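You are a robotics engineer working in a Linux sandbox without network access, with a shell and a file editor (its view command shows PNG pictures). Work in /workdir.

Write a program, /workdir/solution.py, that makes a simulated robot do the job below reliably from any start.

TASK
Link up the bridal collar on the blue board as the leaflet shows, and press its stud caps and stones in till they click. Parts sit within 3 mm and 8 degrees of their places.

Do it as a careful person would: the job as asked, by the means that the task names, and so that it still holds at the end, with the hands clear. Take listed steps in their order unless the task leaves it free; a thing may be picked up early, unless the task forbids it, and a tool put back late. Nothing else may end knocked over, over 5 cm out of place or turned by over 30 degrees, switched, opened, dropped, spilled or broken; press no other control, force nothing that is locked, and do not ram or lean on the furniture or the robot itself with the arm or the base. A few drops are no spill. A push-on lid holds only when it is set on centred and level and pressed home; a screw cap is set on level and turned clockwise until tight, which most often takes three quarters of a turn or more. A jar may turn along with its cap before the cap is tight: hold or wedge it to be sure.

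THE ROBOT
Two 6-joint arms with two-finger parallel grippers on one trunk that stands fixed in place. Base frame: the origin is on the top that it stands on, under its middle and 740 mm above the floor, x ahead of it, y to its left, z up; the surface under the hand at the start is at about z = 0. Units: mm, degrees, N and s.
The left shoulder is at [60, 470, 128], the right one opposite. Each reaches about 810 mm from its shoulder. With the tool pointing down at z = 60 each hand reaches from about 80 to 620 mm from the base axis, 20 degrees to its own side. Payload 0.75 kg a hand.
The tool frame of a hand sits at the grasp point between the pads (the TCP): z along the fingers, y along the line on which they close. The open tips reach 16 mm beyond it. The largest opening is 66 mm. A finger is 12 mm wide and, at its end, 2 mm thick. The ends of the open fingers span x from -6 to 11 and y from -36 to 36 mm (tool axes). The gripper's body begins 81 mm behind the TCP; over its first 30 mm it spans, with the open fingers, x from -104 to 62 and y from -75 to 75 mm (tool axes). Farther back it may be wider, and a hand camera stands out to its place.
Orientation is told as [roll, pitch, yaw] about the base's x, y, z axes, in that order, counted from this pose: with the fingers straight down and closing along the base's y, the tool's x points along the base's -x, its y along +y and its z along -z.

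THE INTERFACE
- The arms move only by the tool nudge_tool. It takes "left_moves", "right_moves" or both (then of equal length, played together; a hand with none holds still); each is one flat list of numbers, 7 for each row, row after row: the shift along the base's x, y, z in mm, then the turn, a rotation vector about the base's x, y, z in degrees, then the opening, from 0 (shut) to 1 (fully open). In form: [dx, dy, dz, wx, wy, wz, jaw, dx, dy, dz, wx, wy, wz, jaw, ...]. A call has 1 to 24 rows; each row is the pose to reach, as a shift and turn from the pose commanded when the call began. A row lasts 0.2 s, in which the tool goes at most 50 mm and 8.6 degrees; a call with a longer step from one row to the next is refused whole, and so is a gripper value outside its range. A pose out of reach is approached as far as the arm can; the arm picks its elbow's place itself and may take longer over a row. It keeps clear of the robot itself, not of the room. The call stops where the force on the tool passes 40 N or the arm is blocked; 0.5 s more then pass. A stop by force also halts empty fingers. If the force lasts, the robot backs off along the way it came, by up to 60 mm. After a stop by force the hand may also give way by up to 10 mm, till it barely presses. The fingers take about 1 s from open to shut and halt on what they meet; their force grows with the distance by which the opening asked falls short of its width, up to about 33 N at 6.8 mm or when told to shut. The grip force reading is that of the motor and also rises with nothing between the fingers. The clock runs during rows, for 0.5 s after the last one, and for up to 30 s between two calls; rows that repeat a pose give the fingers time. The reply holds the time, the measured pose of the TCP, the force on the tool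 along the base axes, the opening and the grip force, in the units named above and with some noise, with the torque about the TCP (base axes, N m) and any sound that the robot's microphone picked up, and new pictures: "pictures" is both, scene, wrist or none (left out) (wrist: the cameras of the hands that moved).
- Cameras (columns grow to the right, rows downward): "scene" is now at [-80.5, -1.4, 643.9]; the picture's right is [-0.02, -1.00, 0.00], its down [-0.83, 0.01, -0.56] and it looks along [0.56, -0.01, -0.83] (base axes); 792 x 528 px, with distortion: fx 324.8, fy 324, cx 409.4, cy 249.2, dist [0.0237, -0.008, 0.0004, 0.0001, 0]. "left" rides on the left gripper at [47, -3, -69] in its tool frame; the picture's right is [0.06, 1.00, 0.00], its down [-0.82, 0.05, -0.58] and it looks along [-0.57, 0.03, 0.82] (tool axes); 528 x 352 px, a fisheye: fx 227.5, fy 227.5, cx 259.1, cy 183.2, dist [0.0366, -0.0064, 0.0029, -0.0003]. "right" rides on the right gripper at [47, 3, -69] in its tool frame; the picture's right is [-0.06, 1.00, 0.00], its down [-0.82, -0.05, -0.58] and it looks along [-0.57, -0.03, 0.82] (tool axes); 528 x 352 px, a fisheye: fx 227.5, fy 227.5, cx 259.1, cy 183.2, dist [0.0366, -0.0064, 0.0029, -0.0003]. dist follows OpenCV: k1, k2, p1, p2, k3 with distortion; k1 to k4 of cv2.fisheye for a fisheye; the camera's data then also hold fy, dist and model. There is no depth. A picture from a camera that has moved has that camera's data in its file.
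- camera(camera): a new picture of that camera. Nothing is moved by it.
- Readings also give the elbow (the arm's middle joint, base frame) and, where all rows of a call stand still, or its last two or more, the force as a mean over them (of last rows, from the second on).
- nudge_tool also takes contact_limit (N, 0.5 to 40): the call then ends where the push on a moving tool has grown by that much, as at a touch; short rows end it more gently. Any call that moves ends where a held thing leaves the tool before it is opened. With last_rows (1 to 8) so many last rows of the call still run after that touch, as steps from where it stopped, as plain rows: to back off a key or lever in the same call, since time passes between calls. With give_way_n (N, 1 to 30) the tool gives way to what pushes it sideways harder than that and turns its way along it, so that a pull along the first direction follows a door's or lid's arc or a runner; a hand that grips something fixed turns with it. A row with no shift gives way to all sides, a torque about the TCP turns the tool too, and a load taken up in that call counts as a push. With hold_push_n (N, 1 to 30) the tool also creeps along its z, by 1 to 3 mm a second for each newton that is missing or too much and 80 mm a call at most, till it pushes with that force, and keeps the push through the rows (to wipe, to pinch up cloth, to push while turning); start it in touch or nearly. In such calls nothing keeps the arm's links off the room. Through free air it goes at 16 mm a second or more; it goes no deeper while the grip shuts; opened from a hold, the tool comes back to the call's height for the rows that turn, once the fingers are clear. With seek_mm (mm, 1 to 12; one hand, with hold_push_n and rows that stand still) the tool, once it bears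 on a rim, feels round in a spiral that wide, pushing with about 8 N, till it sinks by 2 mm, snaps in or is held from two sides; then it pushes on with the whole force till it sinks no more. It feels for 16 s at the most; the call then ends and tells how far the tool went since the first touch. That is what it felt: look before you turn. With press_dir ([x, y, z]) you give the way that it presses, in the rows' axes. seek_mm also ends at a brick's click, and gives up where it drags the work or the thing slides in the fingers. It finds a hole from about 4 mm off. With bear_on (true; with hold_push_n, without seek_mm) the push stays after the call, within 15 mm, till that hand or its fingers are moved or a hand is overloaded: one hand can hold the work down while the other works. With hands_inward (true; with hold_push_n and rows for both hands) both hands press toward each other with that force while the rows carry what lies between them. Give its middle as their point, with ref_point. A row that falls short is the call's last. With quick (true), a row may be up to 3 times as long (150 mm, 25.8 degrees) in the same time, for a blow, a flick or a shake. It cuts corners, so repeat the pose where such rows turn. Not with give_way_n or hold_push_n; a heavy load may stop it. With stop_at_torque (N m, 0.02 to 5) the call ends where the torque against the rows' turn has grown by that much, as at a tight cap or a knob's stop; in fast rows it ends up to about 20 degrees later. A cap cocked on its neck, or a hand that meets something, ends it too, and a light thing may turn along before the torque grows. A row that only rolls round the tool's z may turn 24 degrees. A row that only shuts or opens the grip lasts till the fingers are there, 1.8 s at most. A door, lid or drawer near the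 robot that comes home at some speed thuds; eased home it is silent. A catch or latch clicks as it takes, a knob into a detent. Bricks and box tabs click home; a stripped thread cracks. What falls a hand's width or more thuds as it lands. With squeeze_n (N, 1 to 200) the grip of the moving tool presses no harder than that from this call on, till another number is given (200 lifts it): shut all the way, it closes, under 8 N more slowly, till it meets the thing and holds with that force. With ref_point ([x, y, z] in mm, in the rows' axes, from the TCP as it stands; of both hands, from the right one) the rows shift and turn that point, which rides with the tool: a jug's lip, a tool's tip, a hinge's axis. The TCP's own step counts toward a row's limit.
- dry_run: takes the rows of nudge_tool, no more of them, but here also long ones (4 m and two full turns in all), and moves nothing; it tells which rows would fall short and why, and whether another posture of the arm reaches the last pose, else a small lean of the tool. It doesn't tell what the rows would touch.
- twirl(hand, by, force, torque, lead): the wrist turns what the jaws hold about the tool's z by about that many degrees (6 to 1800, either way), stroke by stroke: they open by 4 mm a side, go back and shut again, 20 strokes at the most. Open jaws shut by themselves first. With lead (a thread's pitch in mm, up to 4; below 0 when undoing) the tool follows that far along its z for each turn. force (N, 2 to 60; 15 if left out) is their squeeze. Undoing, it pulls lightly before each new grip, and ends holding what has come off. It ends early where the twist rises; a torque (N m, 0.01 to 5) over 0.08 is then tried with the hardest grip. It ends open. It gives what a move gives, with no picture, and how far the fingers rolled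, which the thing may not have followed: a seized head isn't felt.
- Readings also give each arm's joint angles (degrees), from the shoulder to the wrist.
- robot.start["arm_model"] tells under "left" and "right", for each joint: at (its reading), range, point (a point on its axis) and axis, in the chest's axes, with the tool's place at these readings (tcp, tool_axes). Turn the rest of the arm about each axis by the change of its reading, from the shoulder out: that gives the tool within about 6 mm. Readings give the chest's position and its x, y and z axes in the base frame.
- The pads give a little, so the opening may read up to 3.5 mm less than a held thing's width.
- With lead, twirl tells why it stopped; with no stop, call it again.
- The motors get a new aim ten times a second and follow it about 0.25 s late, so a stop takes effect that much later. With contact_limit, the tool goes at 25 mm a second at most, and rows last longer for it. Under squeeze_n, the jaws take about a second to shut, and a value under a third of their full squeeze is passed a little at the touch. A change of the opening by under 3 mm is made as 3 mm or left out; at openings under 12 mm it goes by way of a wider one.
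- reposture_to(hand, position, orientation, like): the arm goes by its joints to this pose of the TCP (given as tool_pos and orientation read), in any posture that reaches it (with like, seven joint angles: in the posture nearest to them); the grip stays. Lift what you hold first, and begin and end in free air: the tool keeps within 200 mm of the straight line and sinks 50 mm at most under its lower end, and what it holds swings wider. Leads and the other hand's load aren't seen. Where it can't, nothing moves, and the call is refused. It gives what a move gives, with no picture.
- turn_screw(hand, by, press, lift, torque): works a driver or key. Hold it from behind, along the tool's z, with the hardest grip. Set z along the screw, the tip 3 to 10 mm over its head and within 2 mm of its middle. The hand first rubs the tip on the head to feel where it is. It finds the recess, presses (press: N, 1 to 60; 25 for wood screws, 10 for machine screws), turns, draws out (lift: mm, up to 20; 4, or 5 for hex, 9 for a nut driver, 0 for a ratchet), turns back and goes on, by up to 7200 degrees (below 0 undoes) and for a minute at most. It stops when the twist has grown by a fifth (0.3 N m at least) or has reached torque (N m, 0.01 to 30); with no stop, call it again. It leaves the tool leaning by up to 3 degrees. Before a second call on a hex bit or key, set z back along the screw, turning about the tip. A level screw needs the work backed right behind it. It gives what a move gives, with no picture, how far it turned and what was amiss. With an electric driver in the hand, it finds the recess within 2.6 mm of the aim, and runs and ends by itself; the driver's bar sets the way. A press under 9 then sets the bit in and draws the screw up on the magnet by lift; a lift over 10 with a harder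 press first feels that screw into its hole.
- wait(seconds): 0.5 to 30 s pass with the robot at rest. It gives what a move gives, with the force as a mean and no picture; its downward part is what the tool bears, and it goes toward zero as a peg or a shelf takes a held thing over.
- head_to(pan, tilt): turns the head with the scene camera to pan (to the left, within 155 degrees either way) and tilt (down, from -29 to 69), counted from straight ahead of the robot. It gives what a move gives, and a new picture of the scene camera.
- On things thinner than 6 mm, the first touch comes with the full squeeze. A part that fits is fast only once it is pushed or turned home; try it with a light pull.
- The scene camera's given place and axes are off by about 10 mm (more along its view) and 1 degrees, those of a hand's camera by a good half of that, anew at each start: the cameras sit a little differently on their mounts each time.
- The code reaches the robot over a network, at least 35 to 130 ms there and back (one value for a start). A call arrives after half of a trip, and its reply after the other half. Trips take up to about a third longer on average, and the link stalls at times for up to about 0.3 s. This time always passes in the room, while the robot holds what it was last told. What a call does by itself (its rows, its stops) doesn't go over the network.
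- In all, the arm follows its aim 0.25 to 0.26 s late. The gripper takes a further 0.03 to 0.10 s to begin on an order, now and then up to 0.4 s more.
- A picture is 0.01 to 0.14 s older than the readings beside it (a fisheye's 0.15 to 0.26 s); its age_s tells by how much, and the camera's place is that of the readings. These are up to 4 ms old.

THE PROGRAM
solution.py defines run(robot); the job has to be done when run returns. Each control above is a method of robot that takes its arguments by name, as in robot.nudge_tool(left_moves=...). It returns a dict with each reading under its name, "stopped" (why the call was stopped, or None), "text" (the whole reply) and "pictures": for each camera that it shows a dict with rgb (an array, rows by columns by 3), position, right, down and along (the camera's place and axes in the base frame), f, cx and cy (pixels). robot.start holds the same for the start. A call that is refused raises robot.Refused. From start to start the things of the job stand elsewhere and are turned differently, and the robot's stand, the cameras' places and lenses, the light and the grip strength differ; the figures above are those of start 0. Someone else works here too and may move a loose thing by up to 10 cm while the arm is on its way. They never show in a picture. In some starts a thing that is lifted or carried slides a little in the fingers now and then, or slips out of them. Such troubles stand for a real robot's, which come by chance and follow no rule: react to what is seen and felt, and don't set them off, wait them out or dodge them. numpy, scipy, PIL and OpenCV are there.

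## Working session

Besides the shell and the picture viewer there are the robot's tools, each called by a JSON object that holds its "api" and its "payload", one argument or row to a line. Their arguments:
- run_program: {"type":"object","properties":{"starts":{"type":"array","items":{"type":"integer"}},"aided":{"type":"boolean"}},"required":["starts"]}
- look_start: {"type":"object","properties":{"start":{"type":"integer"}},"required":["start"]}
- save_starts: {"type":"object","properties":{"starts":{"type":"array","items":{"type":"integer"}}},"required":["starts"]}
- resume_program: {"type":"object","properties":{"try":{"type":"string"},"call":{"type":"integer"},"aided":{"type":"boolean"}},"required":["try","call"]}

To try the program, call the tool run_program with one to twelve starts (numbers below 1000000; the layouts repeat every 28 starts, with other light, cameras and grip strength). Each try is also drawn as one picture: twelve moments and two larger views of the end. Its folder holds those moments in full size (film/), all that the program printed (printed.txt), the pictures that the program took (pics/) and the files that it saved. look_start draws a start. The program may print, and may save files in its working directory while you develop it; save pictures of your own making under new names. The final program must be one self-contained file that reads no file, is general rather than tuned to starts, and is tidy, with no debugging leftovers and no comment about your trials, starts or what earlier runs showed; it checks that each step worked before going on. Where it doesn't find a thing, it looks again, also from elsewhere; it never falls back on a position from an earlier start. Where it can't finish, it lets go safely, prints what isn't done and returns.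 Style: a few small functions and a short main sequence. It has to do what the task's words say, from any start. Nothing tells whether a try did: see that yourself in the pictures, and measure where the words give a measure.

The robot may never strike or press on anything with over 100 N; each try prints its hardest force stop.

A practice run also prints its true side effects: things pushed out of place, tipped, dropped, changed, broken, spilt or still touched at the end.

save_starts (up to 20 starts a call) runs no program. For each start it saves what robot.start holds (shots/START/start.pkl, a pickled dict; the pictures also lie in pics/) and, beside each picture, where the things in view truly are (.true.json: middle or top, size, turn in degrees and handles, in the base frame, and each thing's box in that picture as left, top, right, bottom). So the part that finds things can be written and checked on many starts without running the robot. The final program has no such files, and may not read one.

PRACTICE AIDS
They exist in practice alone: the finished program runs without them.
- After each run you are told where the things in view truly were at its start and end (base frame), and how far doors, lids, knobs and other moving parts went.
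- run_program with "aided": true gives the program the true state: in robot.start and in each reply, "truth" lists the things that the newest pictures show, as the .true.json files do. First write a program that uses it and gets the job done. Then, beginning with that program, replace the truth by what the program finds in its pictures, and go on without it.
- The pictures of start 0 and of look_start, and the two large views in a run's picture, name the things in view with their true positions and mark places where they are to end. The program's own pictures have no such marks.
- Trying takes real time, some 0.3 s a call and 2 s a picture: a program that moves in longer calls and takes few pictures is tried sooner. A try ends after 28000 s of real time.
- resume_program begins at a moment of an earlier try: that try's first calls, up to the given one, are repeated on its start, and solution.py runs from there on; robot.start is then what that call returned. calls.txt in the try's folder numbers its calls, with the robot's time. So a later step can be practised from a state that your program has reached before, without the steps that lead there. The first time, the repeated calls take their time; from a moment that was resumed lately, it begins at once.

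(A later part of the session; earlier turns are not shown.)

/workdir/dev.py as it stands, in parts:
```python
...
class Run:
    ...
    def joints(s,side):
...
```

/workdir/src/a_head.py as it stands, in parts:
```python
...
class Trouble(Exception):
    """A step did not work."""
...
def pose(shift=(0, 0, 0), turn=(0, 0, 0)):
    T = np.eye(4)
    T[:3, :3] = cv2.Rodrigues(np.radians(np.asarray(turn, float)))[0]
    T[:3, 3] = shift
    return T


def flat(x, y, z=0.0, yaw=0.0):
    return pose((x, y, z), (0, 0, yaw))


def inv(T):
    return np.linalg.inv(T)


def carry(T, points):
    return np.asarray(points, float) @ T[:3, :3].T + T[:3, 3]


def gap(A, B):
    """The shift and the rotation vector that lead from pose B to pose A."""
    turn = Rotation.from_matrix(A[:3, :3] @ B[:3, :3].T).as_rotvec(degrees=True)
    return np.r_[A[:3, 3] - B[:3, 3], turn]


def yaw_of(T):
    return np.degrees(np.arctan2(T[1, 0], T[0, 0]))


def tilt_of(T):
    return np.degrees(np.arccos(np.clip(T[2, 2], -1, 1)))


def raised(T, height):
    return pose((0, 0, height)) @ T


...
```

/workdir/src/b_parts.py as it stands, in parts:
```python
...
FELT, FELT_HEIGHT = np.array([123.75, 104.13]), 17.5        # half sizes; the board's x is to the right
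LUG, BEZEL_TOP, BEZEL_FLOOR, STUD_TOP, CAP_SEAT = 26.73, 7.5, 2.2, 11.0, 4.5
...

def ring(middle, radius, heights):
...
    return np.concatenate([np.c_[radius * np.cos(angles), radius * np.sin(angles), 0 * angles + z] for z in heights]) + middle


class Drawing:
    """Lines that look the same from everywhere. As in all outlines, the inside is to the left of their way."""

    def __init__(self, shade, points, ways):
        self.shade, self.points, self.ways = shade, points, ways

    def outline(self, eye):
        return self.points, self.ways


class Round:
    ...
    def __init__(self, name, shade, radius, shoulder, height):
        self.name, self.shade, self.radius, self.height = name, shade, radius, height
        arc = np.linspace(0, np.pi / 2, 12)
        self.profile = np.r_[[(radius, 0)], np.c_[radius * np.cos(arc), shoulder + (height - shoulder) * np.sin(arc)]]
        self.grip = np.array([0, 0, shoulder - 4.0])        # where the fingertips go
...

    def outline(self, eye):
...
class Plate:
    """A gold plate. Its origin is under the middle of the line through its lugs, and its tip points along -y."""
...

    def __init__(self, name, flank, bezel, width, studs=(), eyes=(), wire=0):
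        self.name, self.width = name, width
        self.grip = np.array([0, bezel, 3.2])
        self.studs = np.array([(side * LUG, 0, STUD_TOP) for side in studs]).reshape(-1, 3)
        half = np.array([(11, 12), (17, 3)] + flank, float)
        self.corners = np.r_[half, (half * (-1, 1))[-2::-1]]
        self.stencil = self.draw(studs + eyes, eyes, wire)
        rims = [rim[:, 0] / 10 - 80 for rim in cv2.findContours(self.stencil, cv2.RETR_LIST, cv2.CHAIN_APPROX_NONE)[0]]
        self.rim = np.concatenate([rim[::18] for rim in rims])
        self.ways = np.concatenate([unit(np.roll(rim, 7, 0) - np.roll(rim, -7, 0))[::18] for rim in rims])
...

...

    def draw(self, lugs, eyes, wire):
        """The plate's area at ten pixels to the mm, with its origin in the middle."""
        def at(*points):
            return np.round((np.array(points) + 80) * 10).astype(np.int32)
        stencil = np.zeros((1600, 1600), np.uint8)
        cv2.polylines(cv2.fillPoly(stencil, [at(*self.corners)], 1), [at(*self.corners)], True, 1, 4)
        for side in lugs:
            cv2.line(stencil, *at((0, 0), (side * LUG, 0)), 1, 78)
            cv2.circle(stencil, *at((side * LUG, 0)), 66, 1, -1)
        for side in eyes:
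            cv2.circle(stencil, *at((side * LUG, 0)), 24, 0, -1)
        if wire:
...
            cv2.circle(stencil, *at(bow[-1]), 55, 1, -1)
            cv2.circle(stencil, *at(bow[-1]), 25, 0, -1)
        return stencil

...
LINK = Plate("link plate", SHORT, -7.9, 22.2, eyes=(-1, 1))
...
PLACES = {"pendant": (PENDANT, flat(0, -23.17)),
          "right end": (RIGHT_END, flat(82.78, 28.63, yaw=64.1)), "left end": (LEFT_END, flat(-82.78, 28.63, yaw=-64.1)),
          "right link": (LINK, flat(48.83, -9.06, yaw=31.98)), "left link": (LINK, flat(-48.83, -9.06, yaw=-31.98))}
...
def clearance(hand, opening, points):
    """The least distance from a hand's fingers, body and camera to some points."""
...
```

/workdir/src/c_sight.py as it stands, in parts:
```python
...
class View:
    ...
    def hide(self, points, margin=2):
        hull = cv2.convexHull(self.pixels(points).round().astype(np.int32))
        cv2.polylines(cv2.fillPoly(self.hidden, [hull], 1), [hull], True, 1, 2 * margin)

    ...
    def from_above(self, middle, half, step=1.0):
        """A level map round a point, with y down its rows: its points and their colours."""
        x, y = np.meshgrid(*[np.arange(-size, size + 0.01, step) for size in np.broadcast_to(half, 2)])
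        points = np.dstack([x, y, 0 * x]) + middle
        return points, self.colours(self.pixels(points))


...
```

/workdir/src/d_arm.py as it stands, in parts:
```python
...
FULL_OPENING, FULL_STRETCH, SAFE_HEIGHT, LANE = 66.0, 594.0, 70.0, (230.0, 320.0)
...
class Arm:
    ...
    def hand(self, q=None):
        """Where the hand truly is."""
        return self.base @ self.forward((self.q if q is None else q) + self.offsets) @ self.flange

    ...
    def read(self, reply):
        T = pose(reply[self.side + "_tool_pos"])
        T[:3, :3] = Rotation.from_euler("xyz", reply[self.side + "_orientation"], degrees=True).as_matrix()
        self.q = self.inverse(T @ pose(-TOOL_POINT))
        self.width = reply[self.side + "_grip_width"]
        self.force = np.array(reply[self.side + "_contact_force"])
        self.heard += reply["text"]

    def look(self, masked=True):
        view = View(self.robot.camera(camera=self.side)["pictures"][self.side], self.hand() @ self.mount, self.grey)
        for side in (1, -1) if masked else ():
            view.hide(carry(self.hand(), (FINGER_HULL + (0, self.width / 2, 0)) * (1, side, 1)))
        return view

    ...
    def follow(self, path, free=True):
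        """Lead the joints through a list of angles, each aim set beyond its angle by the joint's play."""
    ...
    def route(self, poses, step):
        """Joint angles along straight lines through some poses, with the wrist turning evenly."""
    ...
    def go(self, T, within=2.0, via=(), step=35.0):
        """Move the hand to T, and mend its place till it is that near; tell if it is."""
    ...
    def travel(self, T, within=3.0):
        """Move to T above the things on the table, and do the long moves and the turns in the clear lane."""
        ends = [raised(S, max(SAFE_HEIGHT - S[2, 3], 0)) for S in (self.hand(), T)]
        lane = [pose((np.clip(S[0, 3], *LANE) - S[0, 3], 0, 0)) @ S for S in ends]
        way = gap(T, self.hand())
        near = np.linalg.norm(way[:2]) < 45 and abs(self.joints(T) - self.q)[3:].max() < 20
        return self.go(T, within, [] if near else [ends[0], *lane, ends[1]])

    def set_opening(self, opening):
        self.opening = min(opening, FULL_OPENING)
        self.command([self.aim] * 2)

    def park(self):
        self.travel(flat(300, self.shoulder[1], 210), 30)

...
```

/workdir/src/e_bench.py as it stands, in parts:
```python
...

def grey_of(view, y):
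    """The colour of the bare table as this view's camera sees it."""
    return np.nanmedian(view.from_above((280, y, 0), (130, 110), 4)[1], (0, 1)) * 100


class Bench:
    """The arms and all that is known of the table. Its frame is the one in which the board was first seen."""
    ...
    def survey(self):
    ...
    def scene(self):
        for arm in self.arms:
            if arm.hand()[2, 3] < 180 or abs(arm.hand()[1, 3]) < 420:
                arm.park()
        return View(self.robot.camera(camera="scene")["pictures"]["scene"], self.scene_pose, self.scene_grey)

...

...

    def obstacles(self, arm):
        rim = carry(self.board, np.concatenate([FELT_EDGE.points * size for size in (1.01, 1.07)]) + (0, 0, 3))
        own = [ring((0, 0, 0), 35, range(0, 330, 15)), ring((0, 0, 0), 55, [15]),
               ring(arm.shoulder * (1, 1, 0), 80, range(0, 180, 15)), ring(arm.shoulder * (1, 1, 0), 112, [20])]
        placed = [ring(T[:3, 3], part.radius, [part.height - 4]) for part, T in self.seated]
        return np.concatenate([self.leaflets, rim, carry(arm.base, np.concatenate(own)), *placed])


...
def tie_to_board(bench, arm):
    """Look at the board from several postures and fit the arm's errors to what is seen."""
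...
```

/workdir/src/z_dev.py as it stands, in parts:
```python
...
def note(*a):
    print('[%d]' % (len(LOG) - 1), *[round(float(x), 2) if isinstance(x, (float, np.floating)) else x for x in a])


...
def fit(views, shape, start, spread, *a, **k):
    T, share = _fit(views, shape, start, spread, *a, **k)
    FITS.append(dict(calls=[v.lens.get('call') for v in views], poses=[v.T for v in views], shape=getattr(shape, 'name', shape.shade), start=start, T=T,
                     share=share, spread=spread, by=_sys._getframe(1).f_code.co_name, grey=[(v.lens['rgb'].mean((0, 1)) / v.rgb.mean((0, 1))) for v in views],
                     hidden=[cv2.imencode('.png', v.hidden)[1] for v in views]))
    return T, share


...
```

```bash
cd /workdir
python - <<'E'
s=open('src/b_parts.py').read()
s=s.replace('''        self.width = 2 * radius
''','''        self.width, self.yaws = 2 * radius, range(0, 360, 15)
        self.hulls = [np.r_[ring((0, 0, 0), radius, (0, shoulder)), ring((0, 0, 0), 0.6 * radius, [height - 1])]]
        self.rim = self.hulls[0][:, :2]
''')
s=s.replace('''    shade, height = "gold", STUD_TOP
''','''    shade, height, yaws = "gold", STUD_TOP, [*range(60, 121, 15), *range(240, 301, 15)]
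''')
s=s.replace('''
    def draw(self''','''        self.distances = cv2.distanceTransform(1 - self.stencil, cv2.DIST_L2, 5)[::10, ::10] / 10
        flanks = (self.rim[:, 0] < -17.5, abs(self.rim[:, 0]) <= 17.5, self.rim[:, 0] > 17.5)
        self.hulls = [np.r_[np.insert(self.rim[flank], 2, 0, 1), np.insert(self.rim[flank], 2, 4, 1)] for flank in flanks]

    def distance(self, points):
        """The least distance from the plate's area to some points in its frame."""
        x, y = np.clip(points[:, :2] + 80.5, 0, 159).astype(int).T
        return self.distances[y, x].min()

    def draw(self''')
s=s.replace('''class Drawing:''','''def ring(middle, radius, heights):
    angles = np.linspace(0, 2 * np.pi, max(16, int(radius)), endpoint=False)
    return np.concatenate([np.c_[radius * np.cos(angles), radius * np.sin(angles), 0 * angles + z] for z in heights]) + middle


class Drawing:''')
open('src/b_parts.py','w').write(s)
s=open('src/e_bench.py').read()
i=s.index('def ring'); j=s.index('def grey_of'); s=s[:i]+s[j:]
s=s.replace('''    view.rgb = view.lens["rgb"].astype(np.float32) / np.float32(arm.grey)
''','')
s=s.replace('''    def obstacles(self, arm):''','''    def on_felt(self, T, margin=0.0):
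        return (abs(carry(inv(self.board), T[:3, 3])[:2]) < FELT + margin).all()

    def loose(self, view, part, middle, half):
        """Where a view seems to show a part lying free, on the table or on the felt; the likeliest first."""
        spot, feet, found = spot_plate if isinstance(part, Plate) else spot_round, self.leaflets[self.leaflets[:, 2] == 0], []
        for height in (0, FELT_HEIGHT):
            for score, T in spot(view, part, (*middle, height), half):
                behind = ((abs(feet[:, 1] - T[1, 3]) < 5) & (feet[:, 0] < T[0, 3])).any()
                used = any(np.linalg.norm(gap(T, S)[:2]) < 12 for _, S in [*self.laid.values(), *self.seated])
                if (self.on_felt(T) if height else not self.on_felt(T, 8)) and not behind and not used:
                    found.append((score, T))
        return [T for _, T in sorted(found, key=lambda hit: -hit[0])]

    def obstacles(self, arm):''')
open('src/e_bench.py','w').write(s)
E
cat > src/f_fetch.py <<'E'
# ---------------------------------------------------------------- fetching a part

UNFIT = 50.0


def strain(arm, hand, opening, obstacles):
    """How awkward a hand pose is; UNFIT or more where it is out of reach or touches something."""
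    stretch, roll = arm.stretch(raised(hand, 15)), abs(arm.joints(hand)[5])
    room = clearance(hand, opening, obstacles)
    return (0.06 * max(stretch - 560, 0) + 0.006 * roll + 0.6 * max(10 - room, 0) + 0.3 * tilt_of(hand)
            + UNFIT * (stretch > FULL_STRETCH or roll > 165 or room < -1))


def grasps(part):
    """Hand poses in a part's frame, upright or leaning back for more reach."""
    return [flat(*part.grip, yaw) @ pose((0, 0, lean / 25), (0, -lean, 0)) @ pose((2.5 * (lean > 0), 0, 0))
            for yaw in part.yaws for lean in (0, 10, 20, 30, 40)]


def best_grasp(bench, arm, part, T, clutter=(), place=None):
    """The strain and the pose of the best grasp on a part at T; a plate's has to suit its place, too."""
    obstacles = np.concatenate([bench.obstacles(arm), *clutter])
    obstacles = obstacles[np.linalg.norm(obstacles - T[:3, 3], axis=1) < 260]
    rated = []
    for grasp in grasps(part):
        cost = strain(arm, T @ grasp, part.width + 12, np.r_[obstacles, [(0, 0, -999)]])
        if place is not None and cost < UNFIT:
            cost += min(strain(arm, place @ grasp, part.width + 6, bench.obstacles(arm)), 12)
        rated.append((cost, grasp))
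    return min(rated, key=lambda pair: pair[0])


def measure(view, part, T, doubt=3.0):
    """The pose of a part that lies near T, or None."""
    if isinstance(part, Plate):
        T, share = fit([view], part, T, (doubt, doubt, 1.5, 1, 1, doubt))
    else:
        T, share = fit([view], part, T, (doubt, doubt, 0, 0, 0, 0))
    note("measure", part.name, gap(T, np.eye(4)), share)
    return T if share > 0.72 else None


def clutter_round(view, part, T):
    """Points on whatever stands near a part."""
    for hull in part.hulls:
        view.hide(carry(T, hull), 5)
    points, colours = view.from_above(T[:3, 3] + (0, 0, 6), 45)
    odd = np.nan_to_num(colours - np.nanmedian(colours, (0, 1)))
    standing = ndimage.binary_opening((np.ptp(odd, axis=-1) > 0.22) | (odd.min(-1) > 0.35), np.ones((4, 4)))
    return points[::2, ::2][standing[::2, ::2]] + (0, 0, 6)


def inspect(bench, arm, part, T):
    """Look at the spot T from close by; the part's pose and the clutter round it, or None."""
    cost, grasp = best_grasp(bench, arm, part, T)
    arm.opening = FULL_OPENING
    arm.travel(raised(T @ grasp, 60), 8)
    view = arm.look()
    for guess in bench.loose(view, part, T[:2, 3], 90)[:2]:
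        seen = measure(view, part, guess)
        if seen is not None:
            return seen, clutter_round(view, part, seen)


def in_hand(arm, part, held):
    """The pose of the held part in the hand as it is now."""
    if arm.width < part.width - 4:
        raise Trouble(f"the {part.name} is not in the fingers")
    spread = (1.5, 1, 1.5, 2, 4, 3) if isinstance(part, Plate) else (1, 0.3, 0.2, 0, 0, 0)
    T, share = fit([arm.look()], part, arm.hand() @ held, spread)
    note("in hand", part.name, gap(inv(arm.hand()) @ T, held), share, arm.width)
    if share < 0.5:
        raise Trouble(f"the {part.name} has shifted in the fingers")
    return inv(arm.hand()) @ T


def pick(bench, arm, part, T, clutter, place):
    """Take the part at T and lift it; its pose in the hand."""
    cost, grasp = best_grasp(bench, arm, part, T, [clutter], place)
    note("grasp", arm.side, cost, gap(grasp, np.eye(4)), len(clutter))
    if cost >= UNFIT:
        raise Trouble(f"no way to grip the {part.name}")
    arm.opening = part.width + 12
    arm.travel(raised(T @ grasp, 20), 2)
    for within in (1.2, None):
        T = measure(arm.look(), part, T)
        if T is None:
            raise Trouble(f"the {part.name} is no longer there")
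        if within:
            arm.go(T @ grasp, within, step=10)
    note("at grasp", gap(inv(T) @ arm.hand(), grasp))
    arm.set_opening(0)
    held = in_hand(arm, part, inv(arm.hand()) @ T)
    arm.go(raised(arm.hand(), 25), 10, step=10)
    return in_hand(arm, part, held)


def let_go(arm):
    arm.set_opening(arm.width + 8)
    arm.go(raised(arm.hand(), 30), 10, step=10)


def set_down(arm, part, held, T, within=0.8):
    """Carry the held part to T, lower it there and let go."""
    arm.travel(raised(T, 24) @ inv(held), 2)
    held = in_hand(arm, part, held)
    ok = arm.go(raised(T, 11 if part is LINK else 7) @ inv(held), within, step=10)
    note("above", ok, gap(arm.hand() @ held, T))
    arm.follow(arm.route([raised(T, 0.3) @ inv(held)], 2.5), free=False)
    note("down", gap(arm.hand() @ held, T), arm.force)
    let_go(arm)


def hand_over(bench, giver, taker, part, held):
    """Put the held part on a free piece of the felt that the taker reaches well; its pose there."""
    taken = [(plate, bench.board @ place) for name, (plate, place) in PLACES.items() if plate is not LINK or name in bench.laid]
    obstacles, rated = bench.obstacles(giver), []
    for x, y, yaw in np.ndindex(21, 17, 12):
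        T = bench.board @ flat(10 * x - 100, 10 * y - 80, 0, 30 * yaw)
        rim = carry(T, np.insert(part.rim, 2, 0, 1))
        if (abs(carry(inv(bench.board), rim)[:, :2]) < FELT - 6).all() and giver.stretch(T @ inv(held)) < FULL_STRETCH:
            room = min(plate.distance(carry(inv(S), rim)) for plate, S in taken)
            if room > 6:
                reach = max(taker.stretch(T @ flat(*part.grip)) - 540, 0)
                rated.append((strain(giver, T @ inv(held), part.width + 12, obstacles) + 0.1 * reach - 0.1 * min(room, 20), T))
    cost, T = min(rated, key=lambda pair: pair[0], default=(UNFIT, None))
    note("hand over", cost, len(rated))
    if cost >= UNFIT - 5:
        raise Trouble(f"no room to pass the {part.name} on")
    set_down(giver, part, held, T, 2)
    return T


def fetch(bench, part, place):
    """Find a part and bring it, upright, into a hand that reaches its place; that arm and the part's pose in it."""
    reach = {arm: arm.stretch(raised(place @ flat(*part.grip), 15)) for arm in bench.arms}
    nearest = min(reach, key=reach.get)
    for T in bench.loose(bench.scene(), part, (290, 0), (340, 560))[:4]:
        arm = min(bench.arms, key=lambda arm: best_grasp(bench, arm, part, T)[0] + 8 * (reach[arm] > 580))
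        seen = inspect(bench, arm, part, T)
        if seen:
            break
    else:
        raise Trouble(f"the {part.name} was not found")
    held = pick(bench, arm, part, *seen, place if isinstance(part, Plate) else None)
    if tilt_of(held) > 5 or (reach[arm] > 580 and arm is not nearest):
        T = hand_over(bench, arm, nearest, part, held)
        if arm is not nearest:
            arm.park()
        arm, seen = nearest, inspect(bench, nearest, part, T)
        if not seen:
            raise Trouble(f"the {part.name} was lost on the board")
        held = pick(bench, arm, part, *seen, place if isinstance(part, Plate) else None)
    return arm, held


E
cat > src/g_job.py <<'E'
# ---------------------------------------------------------------- the job

def place_of(bench, name):
    """Where a plate is to go; a link goes by the studs as they stand."""
    part, place = PLACES[name]
    T = bench.board @ place
    if part is LINK:
        studs = np.concatenate([carry(S, plate.studs) for plate, S in bench.laid.values()])
        a, b = (studs[np.linalg.norm(studs - carry(T, (side * LUG, 0, 0)), axis=1).argmin()] for side in (-1, 1))
        note("studs apart", np.linalg.norm(a - b))
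        T = flat(*(a + b)[:2] / 2, FELT_HEIGHT, np.degrees(np.arctan2(*(b - a)[1::-1])))
    return T


def lay_plate(bench, name):
    part, place = PLACES[name][0], place_of(bench, name)
    arm, held = fetch(bench, part, place)
    set_down(arm, part, held, place)
    arm.set_opening(FULL_OPENING)
    T = measure(arm.look(), part, place)
    note("LAID", name, gap(T, place), gap(inv(bench.board) @ T, PLACES[name][1]))
    bench.laid[name] = part, flat(*T[:2, 3], FELT_HEIGHT, yaw_of(T))


def run(robot):
    bench = Bench(robot)
    bench.survey()
    for arm in bench.arms:
        arm.grey = grey_of(arm.look(), 0.75 * arm.shoulder[1])
        tie_to_board(bench, arm)
        arm.park()
    for name in PLACES:
        lay_plate(bench, name)
    bench.scene()
E
cat > b.sh <<'E'
cat src/a_head.py src/b_parts.py src/c_sight.py src/d_arm.py src/e_bench.py src/f_fetch.py ${1:-src/g_job.py} src/z_dev.py > solution.py && python -m py_compile solution.py
E
sh b.sh && python -c "exec(open('solution.py').read())"
```

```text
(no output)
```

{"api": "run_program", "payload": {
  "starts": [1]
}}

```text
start 1: the program crashed; ended at 255 s after 162 calls; force stops 0; side effects: none; picture: runs/014_start1/film.png
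truly, at the start (base frame, mm): long pendant plate middle [220.0, 197.0, 6.0], turned -148.0 degrees; left end plate middle [428.0, 313.0, 5.0], turned 163.0 degrees; right end plate middle [344.0, 181.0, 5.0], turned -86.0 degrees; link plate middle [116.0, 322.0, 4.0], turned 134.0 degrees; link plate middle [295.0, 315.0, 4.0], turned 77.0 degrees; stud cap middle [396.0, 43.0, 6.0], turned 116.0 degrees; stud cap middle [294.0, -386.0, 6.0], turned 29.0 degrees; stud cap middle [204.0, -455.0, 6.0], turned -76.0 degrees; stud cap middle [285.0, -262.0, 6.0], turned 41.0 degrees; red cabochon middle [190.0, -292.0, 8.0], turned 132.0 degrees; white cabochon middle [392.0, -131.0, 7.0], turned 101.0 degrees; white cabochon middle [392.0, -233.0, 7.0], turned 54.0 degrees; green cabochon middle [404.0, -300.0, 8.0], turned 71.0 degrees; green cabochon middle [256.0, -211.0, 8.0], turned 42.0 degrees; blue cabochon middle [263.0, -327.0, 8.0], turned -10.0 degrees; blue cabochon middle [331.0, -216.0, 8.0], turned 89.0 degrees
truly, at the end (base frame, mm): long pendant plate middle [196.0, -30.0, 22.0], turned -90.0 degrees; left end plate middle [291.0, 67.0, 21.0], turned -154.0 degrees; right end plate middle [292.0, -127.0, 21.0], turned -26.0 degrees; link plate middle [116.0, 322.0, 4.0], turned 134.0 degrees; link plate middle [295.0, 315.0, 4.0], turned 77.0 degrees; stud cap middle [396.0, 43.0, 6.0], turned 116.0 degrees; stud cap middle [204.0, -455.0, 6.0], turned -76.0 degrees; stud cap middle [285.0, -262.0, 6.0], turned 41.0 degrees; red cabochon middle [190.0, -292.0, 8.0], turned 132.0 degrees; white cabochon middle [392.0, -131.0, 7.0], turned 101.0 degrees; white cabochon middle [392.0, -233.0, 7.0], turned 54.0 degrees; green cabochon middle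 [404.0, -300.0, 8.0], turned 71.0 degrees; green cabochon middle [256.0, -211.0, 8.0], turned 42.0 degrees; blue cabochon middle [331.0, -216.0, 8.0], turned 89.0 degrees; small prong setting middle [260.0, 477.0, 9.0], turned -93.0 degrees; small prong setting middle [268.0, 429.0, 9.0], turned -75.0 degrees
6.43    0.41   -0.27 -119.27] 0.85
[108] at grasp [-0.29  1.68  1.82  0.28  0.27  0.24]
[110] in hand right end plate [-2.19  0.15 -0.11 -0.04 -0.01 -0.91] 0.84 17.7
[113] in hand right end plate [-0.09  0.03  0.21  0.12 -0.08  0.09] 0.81 17.7
[117] in hand right end plate [ 0.08  0.05 -0.18 -0.3  -0.4  -0.07] 0.81 17.7
[124] above False [-0.39  2.8   9.69  0.59 -0.18  0.38]
[125] down [ 0.57  0.06 -0.06 -0.02 -0.15 -0.23] [0.4 1.8 2.2]
[129] measure right end plate [ 281.91 -113.72   16.41   -0.19    0.24  -25.5 ] 0.97
[129] LAID right end [ 0.89  0.32 -1.09 -0.13  0.28 -0.16] [-0.31  0.89 -1.09 -0.28 -0.13 -0.16]
[133] measure left end plate [407.04 310.11  -0.15  -0.22  -0.22 163.28] 0.98
[133] grasp left 0.55 [  0.   -7.9   3.2   0.    0.  120. ] 0
[136] measure left end plate [407.27 310.12   0.4   -0.43  -0.07 163.34] 0.94
[140] measure left end plate [407.8  309.24   0.57  -0.37   0.35 163.58] 0.94
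[140] at grasp [ 0.22 -1.54  0.23 -0.45  0.22 -0.24]
[142] in hand left end plate [ 1.03 -0.29  0.24 -0.09  0.05  0.35] 0.95 17.7
[144] in hand left end plate [-0.06  0.04 -0.11 -0.27 -0.46  0.01] 0.96 17.7
[146] in hand left end plate [ 0.05  0.04  0.04  0.02 -0.39 -0.11] 0.98 17.7
[151] above True [-0.12  0.73  6.55  0.1  -0.02  0.11]
[152] down [ 0.26  0.1  -0.64  0.02  0.02  0.15] [ 0.3 -2.9  3.9]
[156] measure left end plate [ 279.31   51.14   16.09    0.05   -0.42 -153.6 ] 0.97
[156] LAID left end [-0.11 -0.37 -1.41 -0.29 -0.11 -0.05] [ 0.37 -0.12 -1.41  0.1  -0.29 -0.05]
[156] studs apart 51.93
[162] measure link plate [103.63 312.43  -0.19  -0.09  -0.92 134.47] 0.8
[162] grasp right 64.74 [  0.   -7.9   3.2   0.    0.  -60. ] 0
cpu 10.6
Traceback (most recent call last):
  File "solution.py", line 848, in run
    _run(_Rec(robot))
    ~~~~^^^^^^^^^^^^^
  File "solution.py", line 796, in run
    lay_plate(bench, name)
    ~~~~~~~~~^^^^^^^^^^^^^
  File "solution.py", line 780, in lay_plate
    arm, held = fetch(bench, part, place)
                ~~~~~^^^^^^^^^^^^^^^^^^^^
  File "solution.py", line 752, in fetch
    held = pick(bench, arm, part, *seen, place if isinstance(part, Plate) else None)
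  File "solution.py", line 689, in pick
    raise Trouble(f"no way to grip the {part.name}")
<run_path>.Trouble: no way to grip the link plate
```

```bash
cd /workdir && cat b.sh && wc -l src/*.py && cat src/a_head.py src/b_parts.py
```

```text
cat src/a_head.py src/b_parts.py src/c_sight.py src/d_arm.py src/e_bench.py src/f_fetch.py ${1:-src/g_job.py} src/z_dev.py > solution.py && python -m py_compile solution.py
   58 src/a_head.py
  141 src/b_parts.py
  150 src/c_sight.py
  165 src/d_arm.py
   93 src/e_bench.py
  156 src/f_fetch.py
   34 src/g_job.py
   55 src/z_dev.py
  852 total
"""Link up the bridal collar on the blue board, then press in its stud caps and stones.

The arm readings are too coarse for this work, so each hand camera is first tied to its own
fingertips and to the board. Every part is then measured in the fingers and steered onto its place.
Lengths are in mm, angles in degrees, poses are 4 x 4 matrices.
"""
import cv2
import numpy as np
from scipy import ndimage, optimize
from scipy.spatial.transform import Rotation


class Trouble(Exception):
    """A step did not work."""


# ---------------------------------------------------------------- poses

def pose(shift=(0, 0, 0), turn=(0, 0, 0)):
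    T = np.eye(4)
    T[:3, :3] = cv2.Rodrigues(np.radians(np.asarray(turn, float)))[0]
    T[:3, 3] = shift
    return T


def flat(x, y, z=0.0, yaw=0.0):
    return pose((x, y, z), (0, 0, yaw))


def inv(T):
    return np.linalg.inv(T)


def carry(T, points):
    return np.asarray(points, float) @ T[:3, :3].T + T[:3, 3]


def gap(A, B):
    """The shift and the rotation vector that lead from pose B to pose A."""
    turn = Rotation.from_matrix(A[:3, :3] @ B[:3, :3].T).as_rotvec(degrees=True)
    return np.r_[A[:3, 3] - B[:3, 3], turn]


def yaw_of(T):
    return np.degrees(np.arctan2(T[1, 0], T[0, 0]))


def tilt_of(T):
    return np.degrees(np.arccos(np.clip(T[2, 2], -1, 1)))


def raised(T, height):
    return pose((0, 0, height)) @ T


def unit(v):
    return v / (np.linalg.norm(v, axis=-1, keepdims=True) + 1e-12)

# ---------------------------------------------------------------- the kit

FELT, FELT_HEIGHT = np.array([123.75, 104.13]), 17.5        # half sizes; the board's x is to the right
LUG, BEZEL_TOP, BEZEL_FLOOR, STUD_TOP, CAP_SEAT = 26.73, 7.5, 2.2, 11.0, 4.5
SHADES = {"gold": (0.5, 0.5, -1), "red": (1, -1, 0), "green": (-1, 1, 0), "blue": (-1, 0, 1),
          "white": (0.2, 0.2, 0.6), "dark": (-0.33, -0.33, -0.33)}


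def along_sides(corners, step):
    """Points on the sides of a closed polygon, clear of its corners, each with its side's direction."""
    points, ways = [], []
    for a, b in zip(corners, np.roll(corners, -1, 0)):
        count = int(np.linalg.norm(b - a) / step)
        points += list(np.linspace(a, b, count + 1)[1:-1])
        ways += [unit(b - a)] * (count - 1)
    return np.array(points), np.array(ways)


def ring(middle, radius, heights):
    angles = np.linspace(0, 2 * np.pi, max(16, int(radius)), endpoint=False)
    return np.concatenate([np.c_[radius * np.cos(angles), radius * np.sin(angles), 0 * angles + z] for z in heights]) + middle


class Drawing:
    """Lines that look the same from everywhere. As in all outlines, the inside is to the left of their way."""

    def __init__(self, shade, points, ways):
        self.shade, self.points, self.ways = shade, points, ways

    def outline(self, eye):
        return self.points, self.ways


class Round:
    """A stone or a stud cap: a cylinder with a dome. Its origin is in the middle of its base."""

    def __init__(self, name, shade, radius, shoulder, height):
        self.name, self.shade, self.radius, self.height = name, shade, radius, height
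        arc = np.linspace(0, np.pi / 2, 12)
        self.profile = np.r_[[(radius, 0)], np.c_[radius * np.cos(arc), shoulder + (height - shoulder) * np.sin(arc)]]
        self.grip = np.array([0, 0, shoulder - 4.0])        # where the fingertips go
        self.width, self.yaws = 2 * radius, range(0, 360, 15)
        self.hulls = [np.r_[ring((0, 0, 0), radius, (0, shoulder)), ring((0, 0, 0), 0.6 * radius, [height - 1])]]
        self.rim = self.hulls[0][:, :2]

    def outline(self, eye):
        sight = unit(eye - (0, 0, self.height / 2))
        across = unit(np.cross((1e-6, 0, 1), sight))
        angles = np.linspace(0, 2 * np.pi, 60, endpoint=False)[:, None]
        out = np.cos(angles) * across + np.sin(angles) * np.cross(sight, across)
        farthest = self.profile[(np.c_[np.hypot(*out.T[:2]), out[:, 2]] @ self.profile.T).argmax(1)]
        return np.c_[unit(out[:, :2]) * farthest[:, :1], farthest[:, 1]], np.cross(sight, out)


class Plate:
    """A gold plate. Its origin is under the middle of the line through its lugs, and its tip points along -y."""
    shade, height, yaws = "gold", STUD_TOP, [*range(60, 121, 15), *range(240, 301, 15)]

    def __init__(self, name, flank, bezel, width, studs=(), eyes=(), wire=0):
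        self.name, self.width = name, width
        self.grip = np.array([0, bezel, 3.2])
        self.studs = np.array([(side * LUG, 0, STUD_TOP) for side in studs]).reshape(-1, 3)
        half = np.array([(11, 12), (17, 3)] + flank, float)
        self.corners = np.r_[half, (half * (-1, 1))[-2::-1]]
        self.stencil = self.draw(studs + eyes, eyes, wire)
        rims = [rim[:, 0] / 10 - 80 for rim in cv2.findContours(self.stencil, cv2.RETR_LIST, cv2.CHAIN_APPROX_NONE)[0]]
        self.rim = np.concatenate([rim[::18] for rim in rims])
        self.ways = np.concatenate([unit(np.roll(rim, 7, 0) - np.roll(rim, -7, 0))[::18] for rim in rims])
        self.top = np.where(abs(self.rim[:, 0]) > 17.5, 4.4 if eyes else 2.0, 2.0) + 0.5 * (self.rim[:, 0] * wire > 17.5)
        self.distances = cv2.distanceTransform(1 - self.stencil, cv2.DIST_L2, 5)[::10, ::10] / 10
        flanks = (self.rim[:, 0] < -17.5, abs(self.rim[:, 0]) <= 17.5, self.rim[:, 0] > 17.5)
        self.hulls = [np.r_[np.insert(self.rim[flank], 2, 0, 1), np.insert(self.rim[flank], 2, 4, 1)] for flank in flanks]

    def distance(self, points):
        """The least distance from the plate's area to some points in its frame."""
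        x, y = np.clip(points[:, :2] + 80.5, 0, 159).astype(int).T
        return self.distances[y, x].min()

    def draw(self, lugs, eyes, wire):
        """The plate's area at ten pixels to the mm, with its origin in the middle."""
        def at(*points):
            return np.round((np.array(points) + 80) * 10).astype(np.int32)
        stencil = np.zeros((1600, 1600), np.uint8)
        cv2.polylines(cv2.fillPoly(stencil, [at(*self.corners)], 1), [at(*self.corners)], True, 1, 4)
        for side in lugs:
            cv2.line(stencil, *at((0, 0), (side * LUG, 0)), 1, 78)
            cv2.circle(stencil, *at((side * LUG, 0)), 66, 1, -1)
        for side in eyes:
            cv2.circle(stencil, *at((side * LUG, 0)), 24, 0, -1)
        if wire:
            bow = np.array([(16, -2.6), (26, -0.8), (36, 2.6), (46, 7.3), (57.5, 14.5), (61.4, 17.6)]) * (wire, 1)
            cv2.polylines(stencil, [at(*bow[:-1])], False, 1, 30)
            cv2.circle(stencil, *at(bow[-1]), 55, 1, -1)
            cv2.circle(stencil, *at(bow[-1]), 25, 0, -1)
        return stencil

    def outline(self, eye):
        facing = ((eye[:2] - self.rim) * self.ways[:, ::-1] * (1, -1)).sum(1) > 0
        return np.c_[self.rim, self.top - 0.7 * facing], np.c_[self.ways, 0 * self.top]


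SHORT = [(17, -18), (0, -38)]
PENDANT = Plate("pendant plate", [(17, -22), (11, -64), (0, -74)], -33.0, 16.2, studs=(-1, 1))
LEFT_END = Plate("left end plate", SHORT, -7.9, 19.2, studs=(1,), wire=-1)
RIGHT_END = Plate("right end plate", SHORT, -7.9, 19.2, studs=(-1,), wire=1)
LINK = Plate("link plate", SHORT, -7.9, 22.2, eyes=(-1, 1))
CAP = Round("stud cap", "gold", 6.0, 7.0, 11.0)
WHITE = Round("white stone", "white", 6.5, 10.5, 14.0)
RED = Round("red stone", "red", 11.0, 10.5, 16.0)
BLUE = Round("blue stone", "blue", 8.0, 10.5, 15.0)
GREEN = Round("green stone", "green", 9.5, 10.5, 16.0)

PLACES = {"pendant": (PENDANT, flat(0, -23.17)),
          "right end": (RIGHT_END, flat(82.78, 28.63, yaw=64.1)), "left end": (LEFT_END, flat(-82.78, 28.63, yaw=-64.1)),
          "right link": (LINK, flat(48.83, -9.06, yaw=31.98)), "left link": (LINK, flat(-48.83, -9.06, yaw=-31.98))}
FELT_EDGE = Drawing("blue", *along_sides(np.array([(1, 1, 0), (-1, 1, 0), (-1, -1, 0), (1, -1, 0)]) * np.r_[FELT, 0], 6))
MARKS = Drawing("line", *np.concatenate([along_sides(carry(place, np.insert(plate.corners, 2, 0, 1)), 2.5)
                                         for plate, place in PLACES.values()], 1))

# A hand's frame lies between its fingertips: z up the fingers, y along their travel, x away from its camera.
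FINGER_EDGES = (((-5.64, 3.01, 2.27), (-14.28, 22.4, 46.29), 20), ((0.7, -0.02, 0.01), (-3.62, 0.06, -0.14), 5),
                ((27.83, 6.46, 63.15), (5.97, 0.37, 3.69), 30))
FINGER_HULL = np.array([(4.7, 0, 0), (-4.9, 0, 0), (-5.2, 2, 0), (-14.3, 22.4, 46.3), (-20, 40, 59), (3, 60, 77),
                        (33, 8, 77)])


def finger_edges(opening):
    points = np.concatenate([np.linspace(*edge) for edge in FINGER_EDGES]) + (0, opening / 2, 0)
    ways = np.concatenate([[unit(np.subtract(a, b))] * count for a, b, count in FINGER_EDGES])
    return Drawing("dark", np.r_[points, points * (1, -1, 1)], np.r_[ways, ways * (-1, 1, -1)])


def clearance(hand, opening, points):
    """The least distance from a hand's fingers, body and camera to some points."""
    x, y, z = carry(inv(hand), points).T
    fingers = np.max([abs(y) - opening / 2 - 2 - 0.44 * z, x - 5 - 0.38 * z, -x - 5 - 0.2 * z, -z, z - 97], 0)
    body = np.max([abs(y) - 75, x - 107, -x - 60, 97 - z], 0)
    camera = np.max([abs(y) - 25, x + 25, -x - 66, 68 - z], 0)
    return min(fingers.min(), body.min() - 8, camera.min() - 8)
```

```bash
cd /workdir && cat src/c_sight.py
```

```text
# ---------------------------------------------------------------- pictures

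class View:
    """A picture taken from pose T, scaled so that the grey table reads about 1 in each colour."""

    def __init__(self, picture, T, grey=(100, 100, 100)):
        self.lens, self.T = picture, T
        self.rgb = picture["rgb"].astype(np.float32) / np.float32(grey)
        self.hidden = np.zeros(self.rgb.shape[:2], np.uint8)
        if picture["model"] == "fisheye":
            self.hidden = 1 - cv2.circle(self.hidden, (round(picture["cx"]), round(picture["cy"])), 255, 1, -1)

    def pixels(self, points):
        x, y, z = np.moveaxis(carry(inv(self.T), points), -1, 0)
        k, r = self.lens["dist"], np.hypot(x, y) + 1e-9
        if self.lens["model"] == "fisheye":
            angle = np.arctan2(r, z)
            scale = angle * np.polyval([*k[::-1], 1], angle ** 2) / r
        else:
            slope = np.minimum(r / np.maximum(z, 1e-3), 2)
            scale = slope * np.polyval([k[1], k[0], 1], slope ** 2) / r
        return np.stack([self.lens["f"] * scale * x + self.lens["cx"], self.lens["fy"] * scale * y + self.lens["cy"]], -1)

    def hide(self, points, margin=2):
        hull = cv2.convexHull(self.pixels(points).round().astype(np.int32))
        cv2.polylines(cv2.fillPoly(self.hidden, [hull], 1), [hull], True, 1, 2 * margin)

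    def colours(self, pixels):
        """The colours at an array of pixel positions; NaN where nothing is seen."""
        shown = np.where(self.hidden[..., None], np.float32(np.nan), self.rgb)
        return cv2.remap(shown, pixels.astype(np.float32), None, cv2.INTER_LINEAR, borderValue=(np.nan,) * 3)

    def from_above(self, middle, half, step=1.0):
        """A level map round a point, with y down its rows: its points and their colours."""
        x, y = np.meshgrid(*[np.arange(-size, size + 0.01, step) for size in np.broadcast_to(half, 2)])
        points = np.dstack([x, y, 0 * x]) + middle
        return points, self.colours(self.pixels(points))


def find_edges(view, shade, pixels, normals, reach):
    """How far along each normal the shade falls off (or a thin white line lies), and how sharply."""
    steps = np.arange(-reach - 4, reach + 4.1, 0.5)
    colours = view.colours(pixels[:, None] + normals[:, None] * steps[:, None])
    if shade == "line":
        level = colours[..., ::2].min(-1)
        sharp = (level - (np.roll(level, 5, 1) + np.roll(level, -5, 1)) / 2) / 2
        sharp = ndimage.gaussian_filter1d(sharp, 1.0, radius=2)
    else:
        sharp = -2 * ndimage.gaussian_filter1d(colours @ SHADES[shade], 1.5, order=1, radius=4)
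    if shade == "dark":
        sharp *= np.roll(colours.mean(-1), 5, 1) < 0.6
    best = np.nan_to_num(sharp * (1 - 0.4 * (steps / reach) ** 2))[:, 8:-8].argmax(1) + 8
    before, peak, after = np.take_along_axis(sharp, best[:, None] + (-1, 0, 1), 1).T
    offsets = steps[best] + 0.25 * (before - after) / np.minimum(before - 2 * peak + after, -1e-6)
    strength = np.where(abs(offsets - steps[best]) < 0.75, peak, 0)
    return np.nan_to_num(offsets), np.where(np.isnan(sharp[:, len(steps) // 2]), np.nan, strength)


def match(view, shape, T, reach):
    """Pair a shape's outline at pose T with the edges near it; also the share of its visible part that has one."""
    points, ways = shape.outline(carry(inv(T), view.T[:3, 3]))
    pixels = view.pixels(carry(T, points))
    normals = unit(view.pixels(carry(T, points + 0.1 * ways)) - pixels)[:, ::-1] * (-1, 1)
    offsets, strength = find_edges(view, shape.shade, pixels, normals, reach)
    found = strength > 0.035
    seen = np.isfinite(strength).sum()
    share = (found & (abs(offsets) < 1)).sum() / max(seen, len(points) / 4)
    return view, points[found], (pixels + normals * offsets[:, None])[found], normals[found], share


def fit(views, shape, start, spread, reaches=(6, 3, 2, 2)):
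    """The pose near start (spread: its doubt, in its own axes) that lays a shape on the edges in the views."""
    def misses(x, pairs):
        T = start @ pose(*(x * spread).reshape(2, 3))
        return np.concatenate([((view.pixels(carry(T, points)) - pixels) * normals).sum(1)
                               for view, points, pixels, normals, _ in pairs])
    x = np.zeros(6)
    for reach in reaches:
        pairs = [match(view, shape, start @ pose(*(x * spread).reshape(2, 3)), reach) for view in views]
        for noise in np.array([0.6, 0.4, 0.25, 0.2]) * reach:
            miss = misses(x, pairs)
            J = np.transpose([(misses(x + 1e-3 * d, pairs) - miss) / 1e-3 for d in np.eye(6)])
            weight = 0.25 / (noise ** 2 + miss ** 2)
            x -= np.linalg.solve(J.T * weight @ J + np.eye(6), J.T * weight @ miss + x)
    T = start @ pose(*(x * spread).reshape(2, 3))
    return T, min(match(view, shape, T, 2)[-1] for view in views)


def likeness(colours, shade):
    """How strongly each colour has a shade and no other."""
    r, g, b = np.moveaxis(np.nan_to_num(colours), -1, 0)
    return {"gold": np.minimum(np.minimum(g - b, 2 * (r - b)), 3 * (g - b) - 1.5 * (r - g)),
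            "red": np.minimum(r - g, r - g - 3 * (g - b)), "green": g - np.maximum(r, b), "blue": b - np.maximum(r, g),
            "white": np.minimum(np.minimum(r, g), b)}[shade]


def peaks(score, apart, count=6):
    tops = np.argwhere((score == ndimage.maximum_filter(score, apart)) & (score > 0))
    return [tuple(top) for top in tops[np.argsort(-score[tuple(tops.T)])][:count]]


def spot_round(view, part, middle, half):
    """Likely poses of a stone or cap on the level through middle, each after its score."""
    points, colours = view.from_above(np.add(middle, (0, 0, 0.7 * part.height)), half, 1.5)
    level = cv2.GaussianBlur(likeness(colours, part.shade), (0, 0), part.radius / 4)
    size = round((part.radius + 11) / 1.5)
    ring = cv2.circle(np.zeros((2 * size + 1,) * 2, np.uint8), (size, size), size, 1)
    score = level - cv2.dilate(level, ring)
    return [(score[top], flat(*points[top][:2], middle[2])) for top in peaks(score, 13)]


def spot_plate(view, part, middle, half, step=2.0):
    """Likely poses of a plate on the level through middle, each after its score."""
    points, colours = view.from_above(np.add(middle, (0, 0, 2)), half, step)
    level = np.clip(likeness(colours, "gold") / 0.35, 0, 1)
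    size = 2 * round(80 / step) + 1
    inside = cv2.resize(part.stencil.astype(np.float32), (size, size), interpolation=cv2.INTER_AREA)
    near = cv2.dilate(inside, np.ones((2 * round(10 / step) + 1,) * 2))
    mask = (2 * inside - near) / inside.sum()
    yaws = np.arange(0, 360, 6)
    scores = np.array([cv2.filter2D(level, -1, ndimage.rotate(mask, -yaw, reshape=False, order=1),
                                    borderType=cv2.BORDER_CONSTANT) for yaw in yaws])
    score, found = scores.max(0), []
    for top in peaks(score - 0.25, round(50 / step), 8):
        start = flat(*points[top][:2], middle[2], yaws[scores[(...,) + top].argmax()])
        T, share = fit([view], part, start, (3, 3, 5, 1, 1, 5), (4, 2, 2))
        found.append((share, flat(*T[:2, 3], middle[2], yaw_of(T))))
    return sorted(found, key=lambda hit: -hit[0])


def spot_board(view):
    """The pose of the felt in a picture of the whole table."""
    points, colours = view.from_above((260, 0, FELT_HEIGHT), (260, 400), 2.0)
    blue = (likeness(colours, "blue") > 0.1 * np.nan_to_num(colours[..., 2])).astype(np.float32)
    inside = cv2.blur(blue, tuple(FELT[::-1].astype(int)))
    start = flat(*points[np.unravel_index(inside.argmax(), inside.shape)], -90)
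    return fit([view], FELT_EDGE, start, (20, 20, 12, 1.2, 1.2, 10), (12, 6, 3, 2, 2))


def spot_leaflets(view, board):
    """Points on the leaflets that lean at the back of the table, found from the bright edges at their feet."""
    points, colours = view.from_above((540, 0, 0), (200, 620), 4.0)
    level = ndimage.median_filter(likeness(colours, "white"), (15, 1))
    rise = (level[:, 3:] > 1.2 * level[:, :-3]) & (level[:, :-3] > 0.55) & (level[:, 3:] > 1.1)
    rise &= (abs(carry(inv(board), points[:, 3:])[..., :2]) > FELT + 35).any(-1)
    first = ndimage.grey_closing(np.where(rise.any(1), rise.argmax(1), rise.shape[1]), 15)
    feet = points[np.arange(len(points)), first + 1][first < rise.shape[1]]
    return np.concatenate([feet + (0.45 * height, 0, height) for height in range(0, 270, 15)])
```

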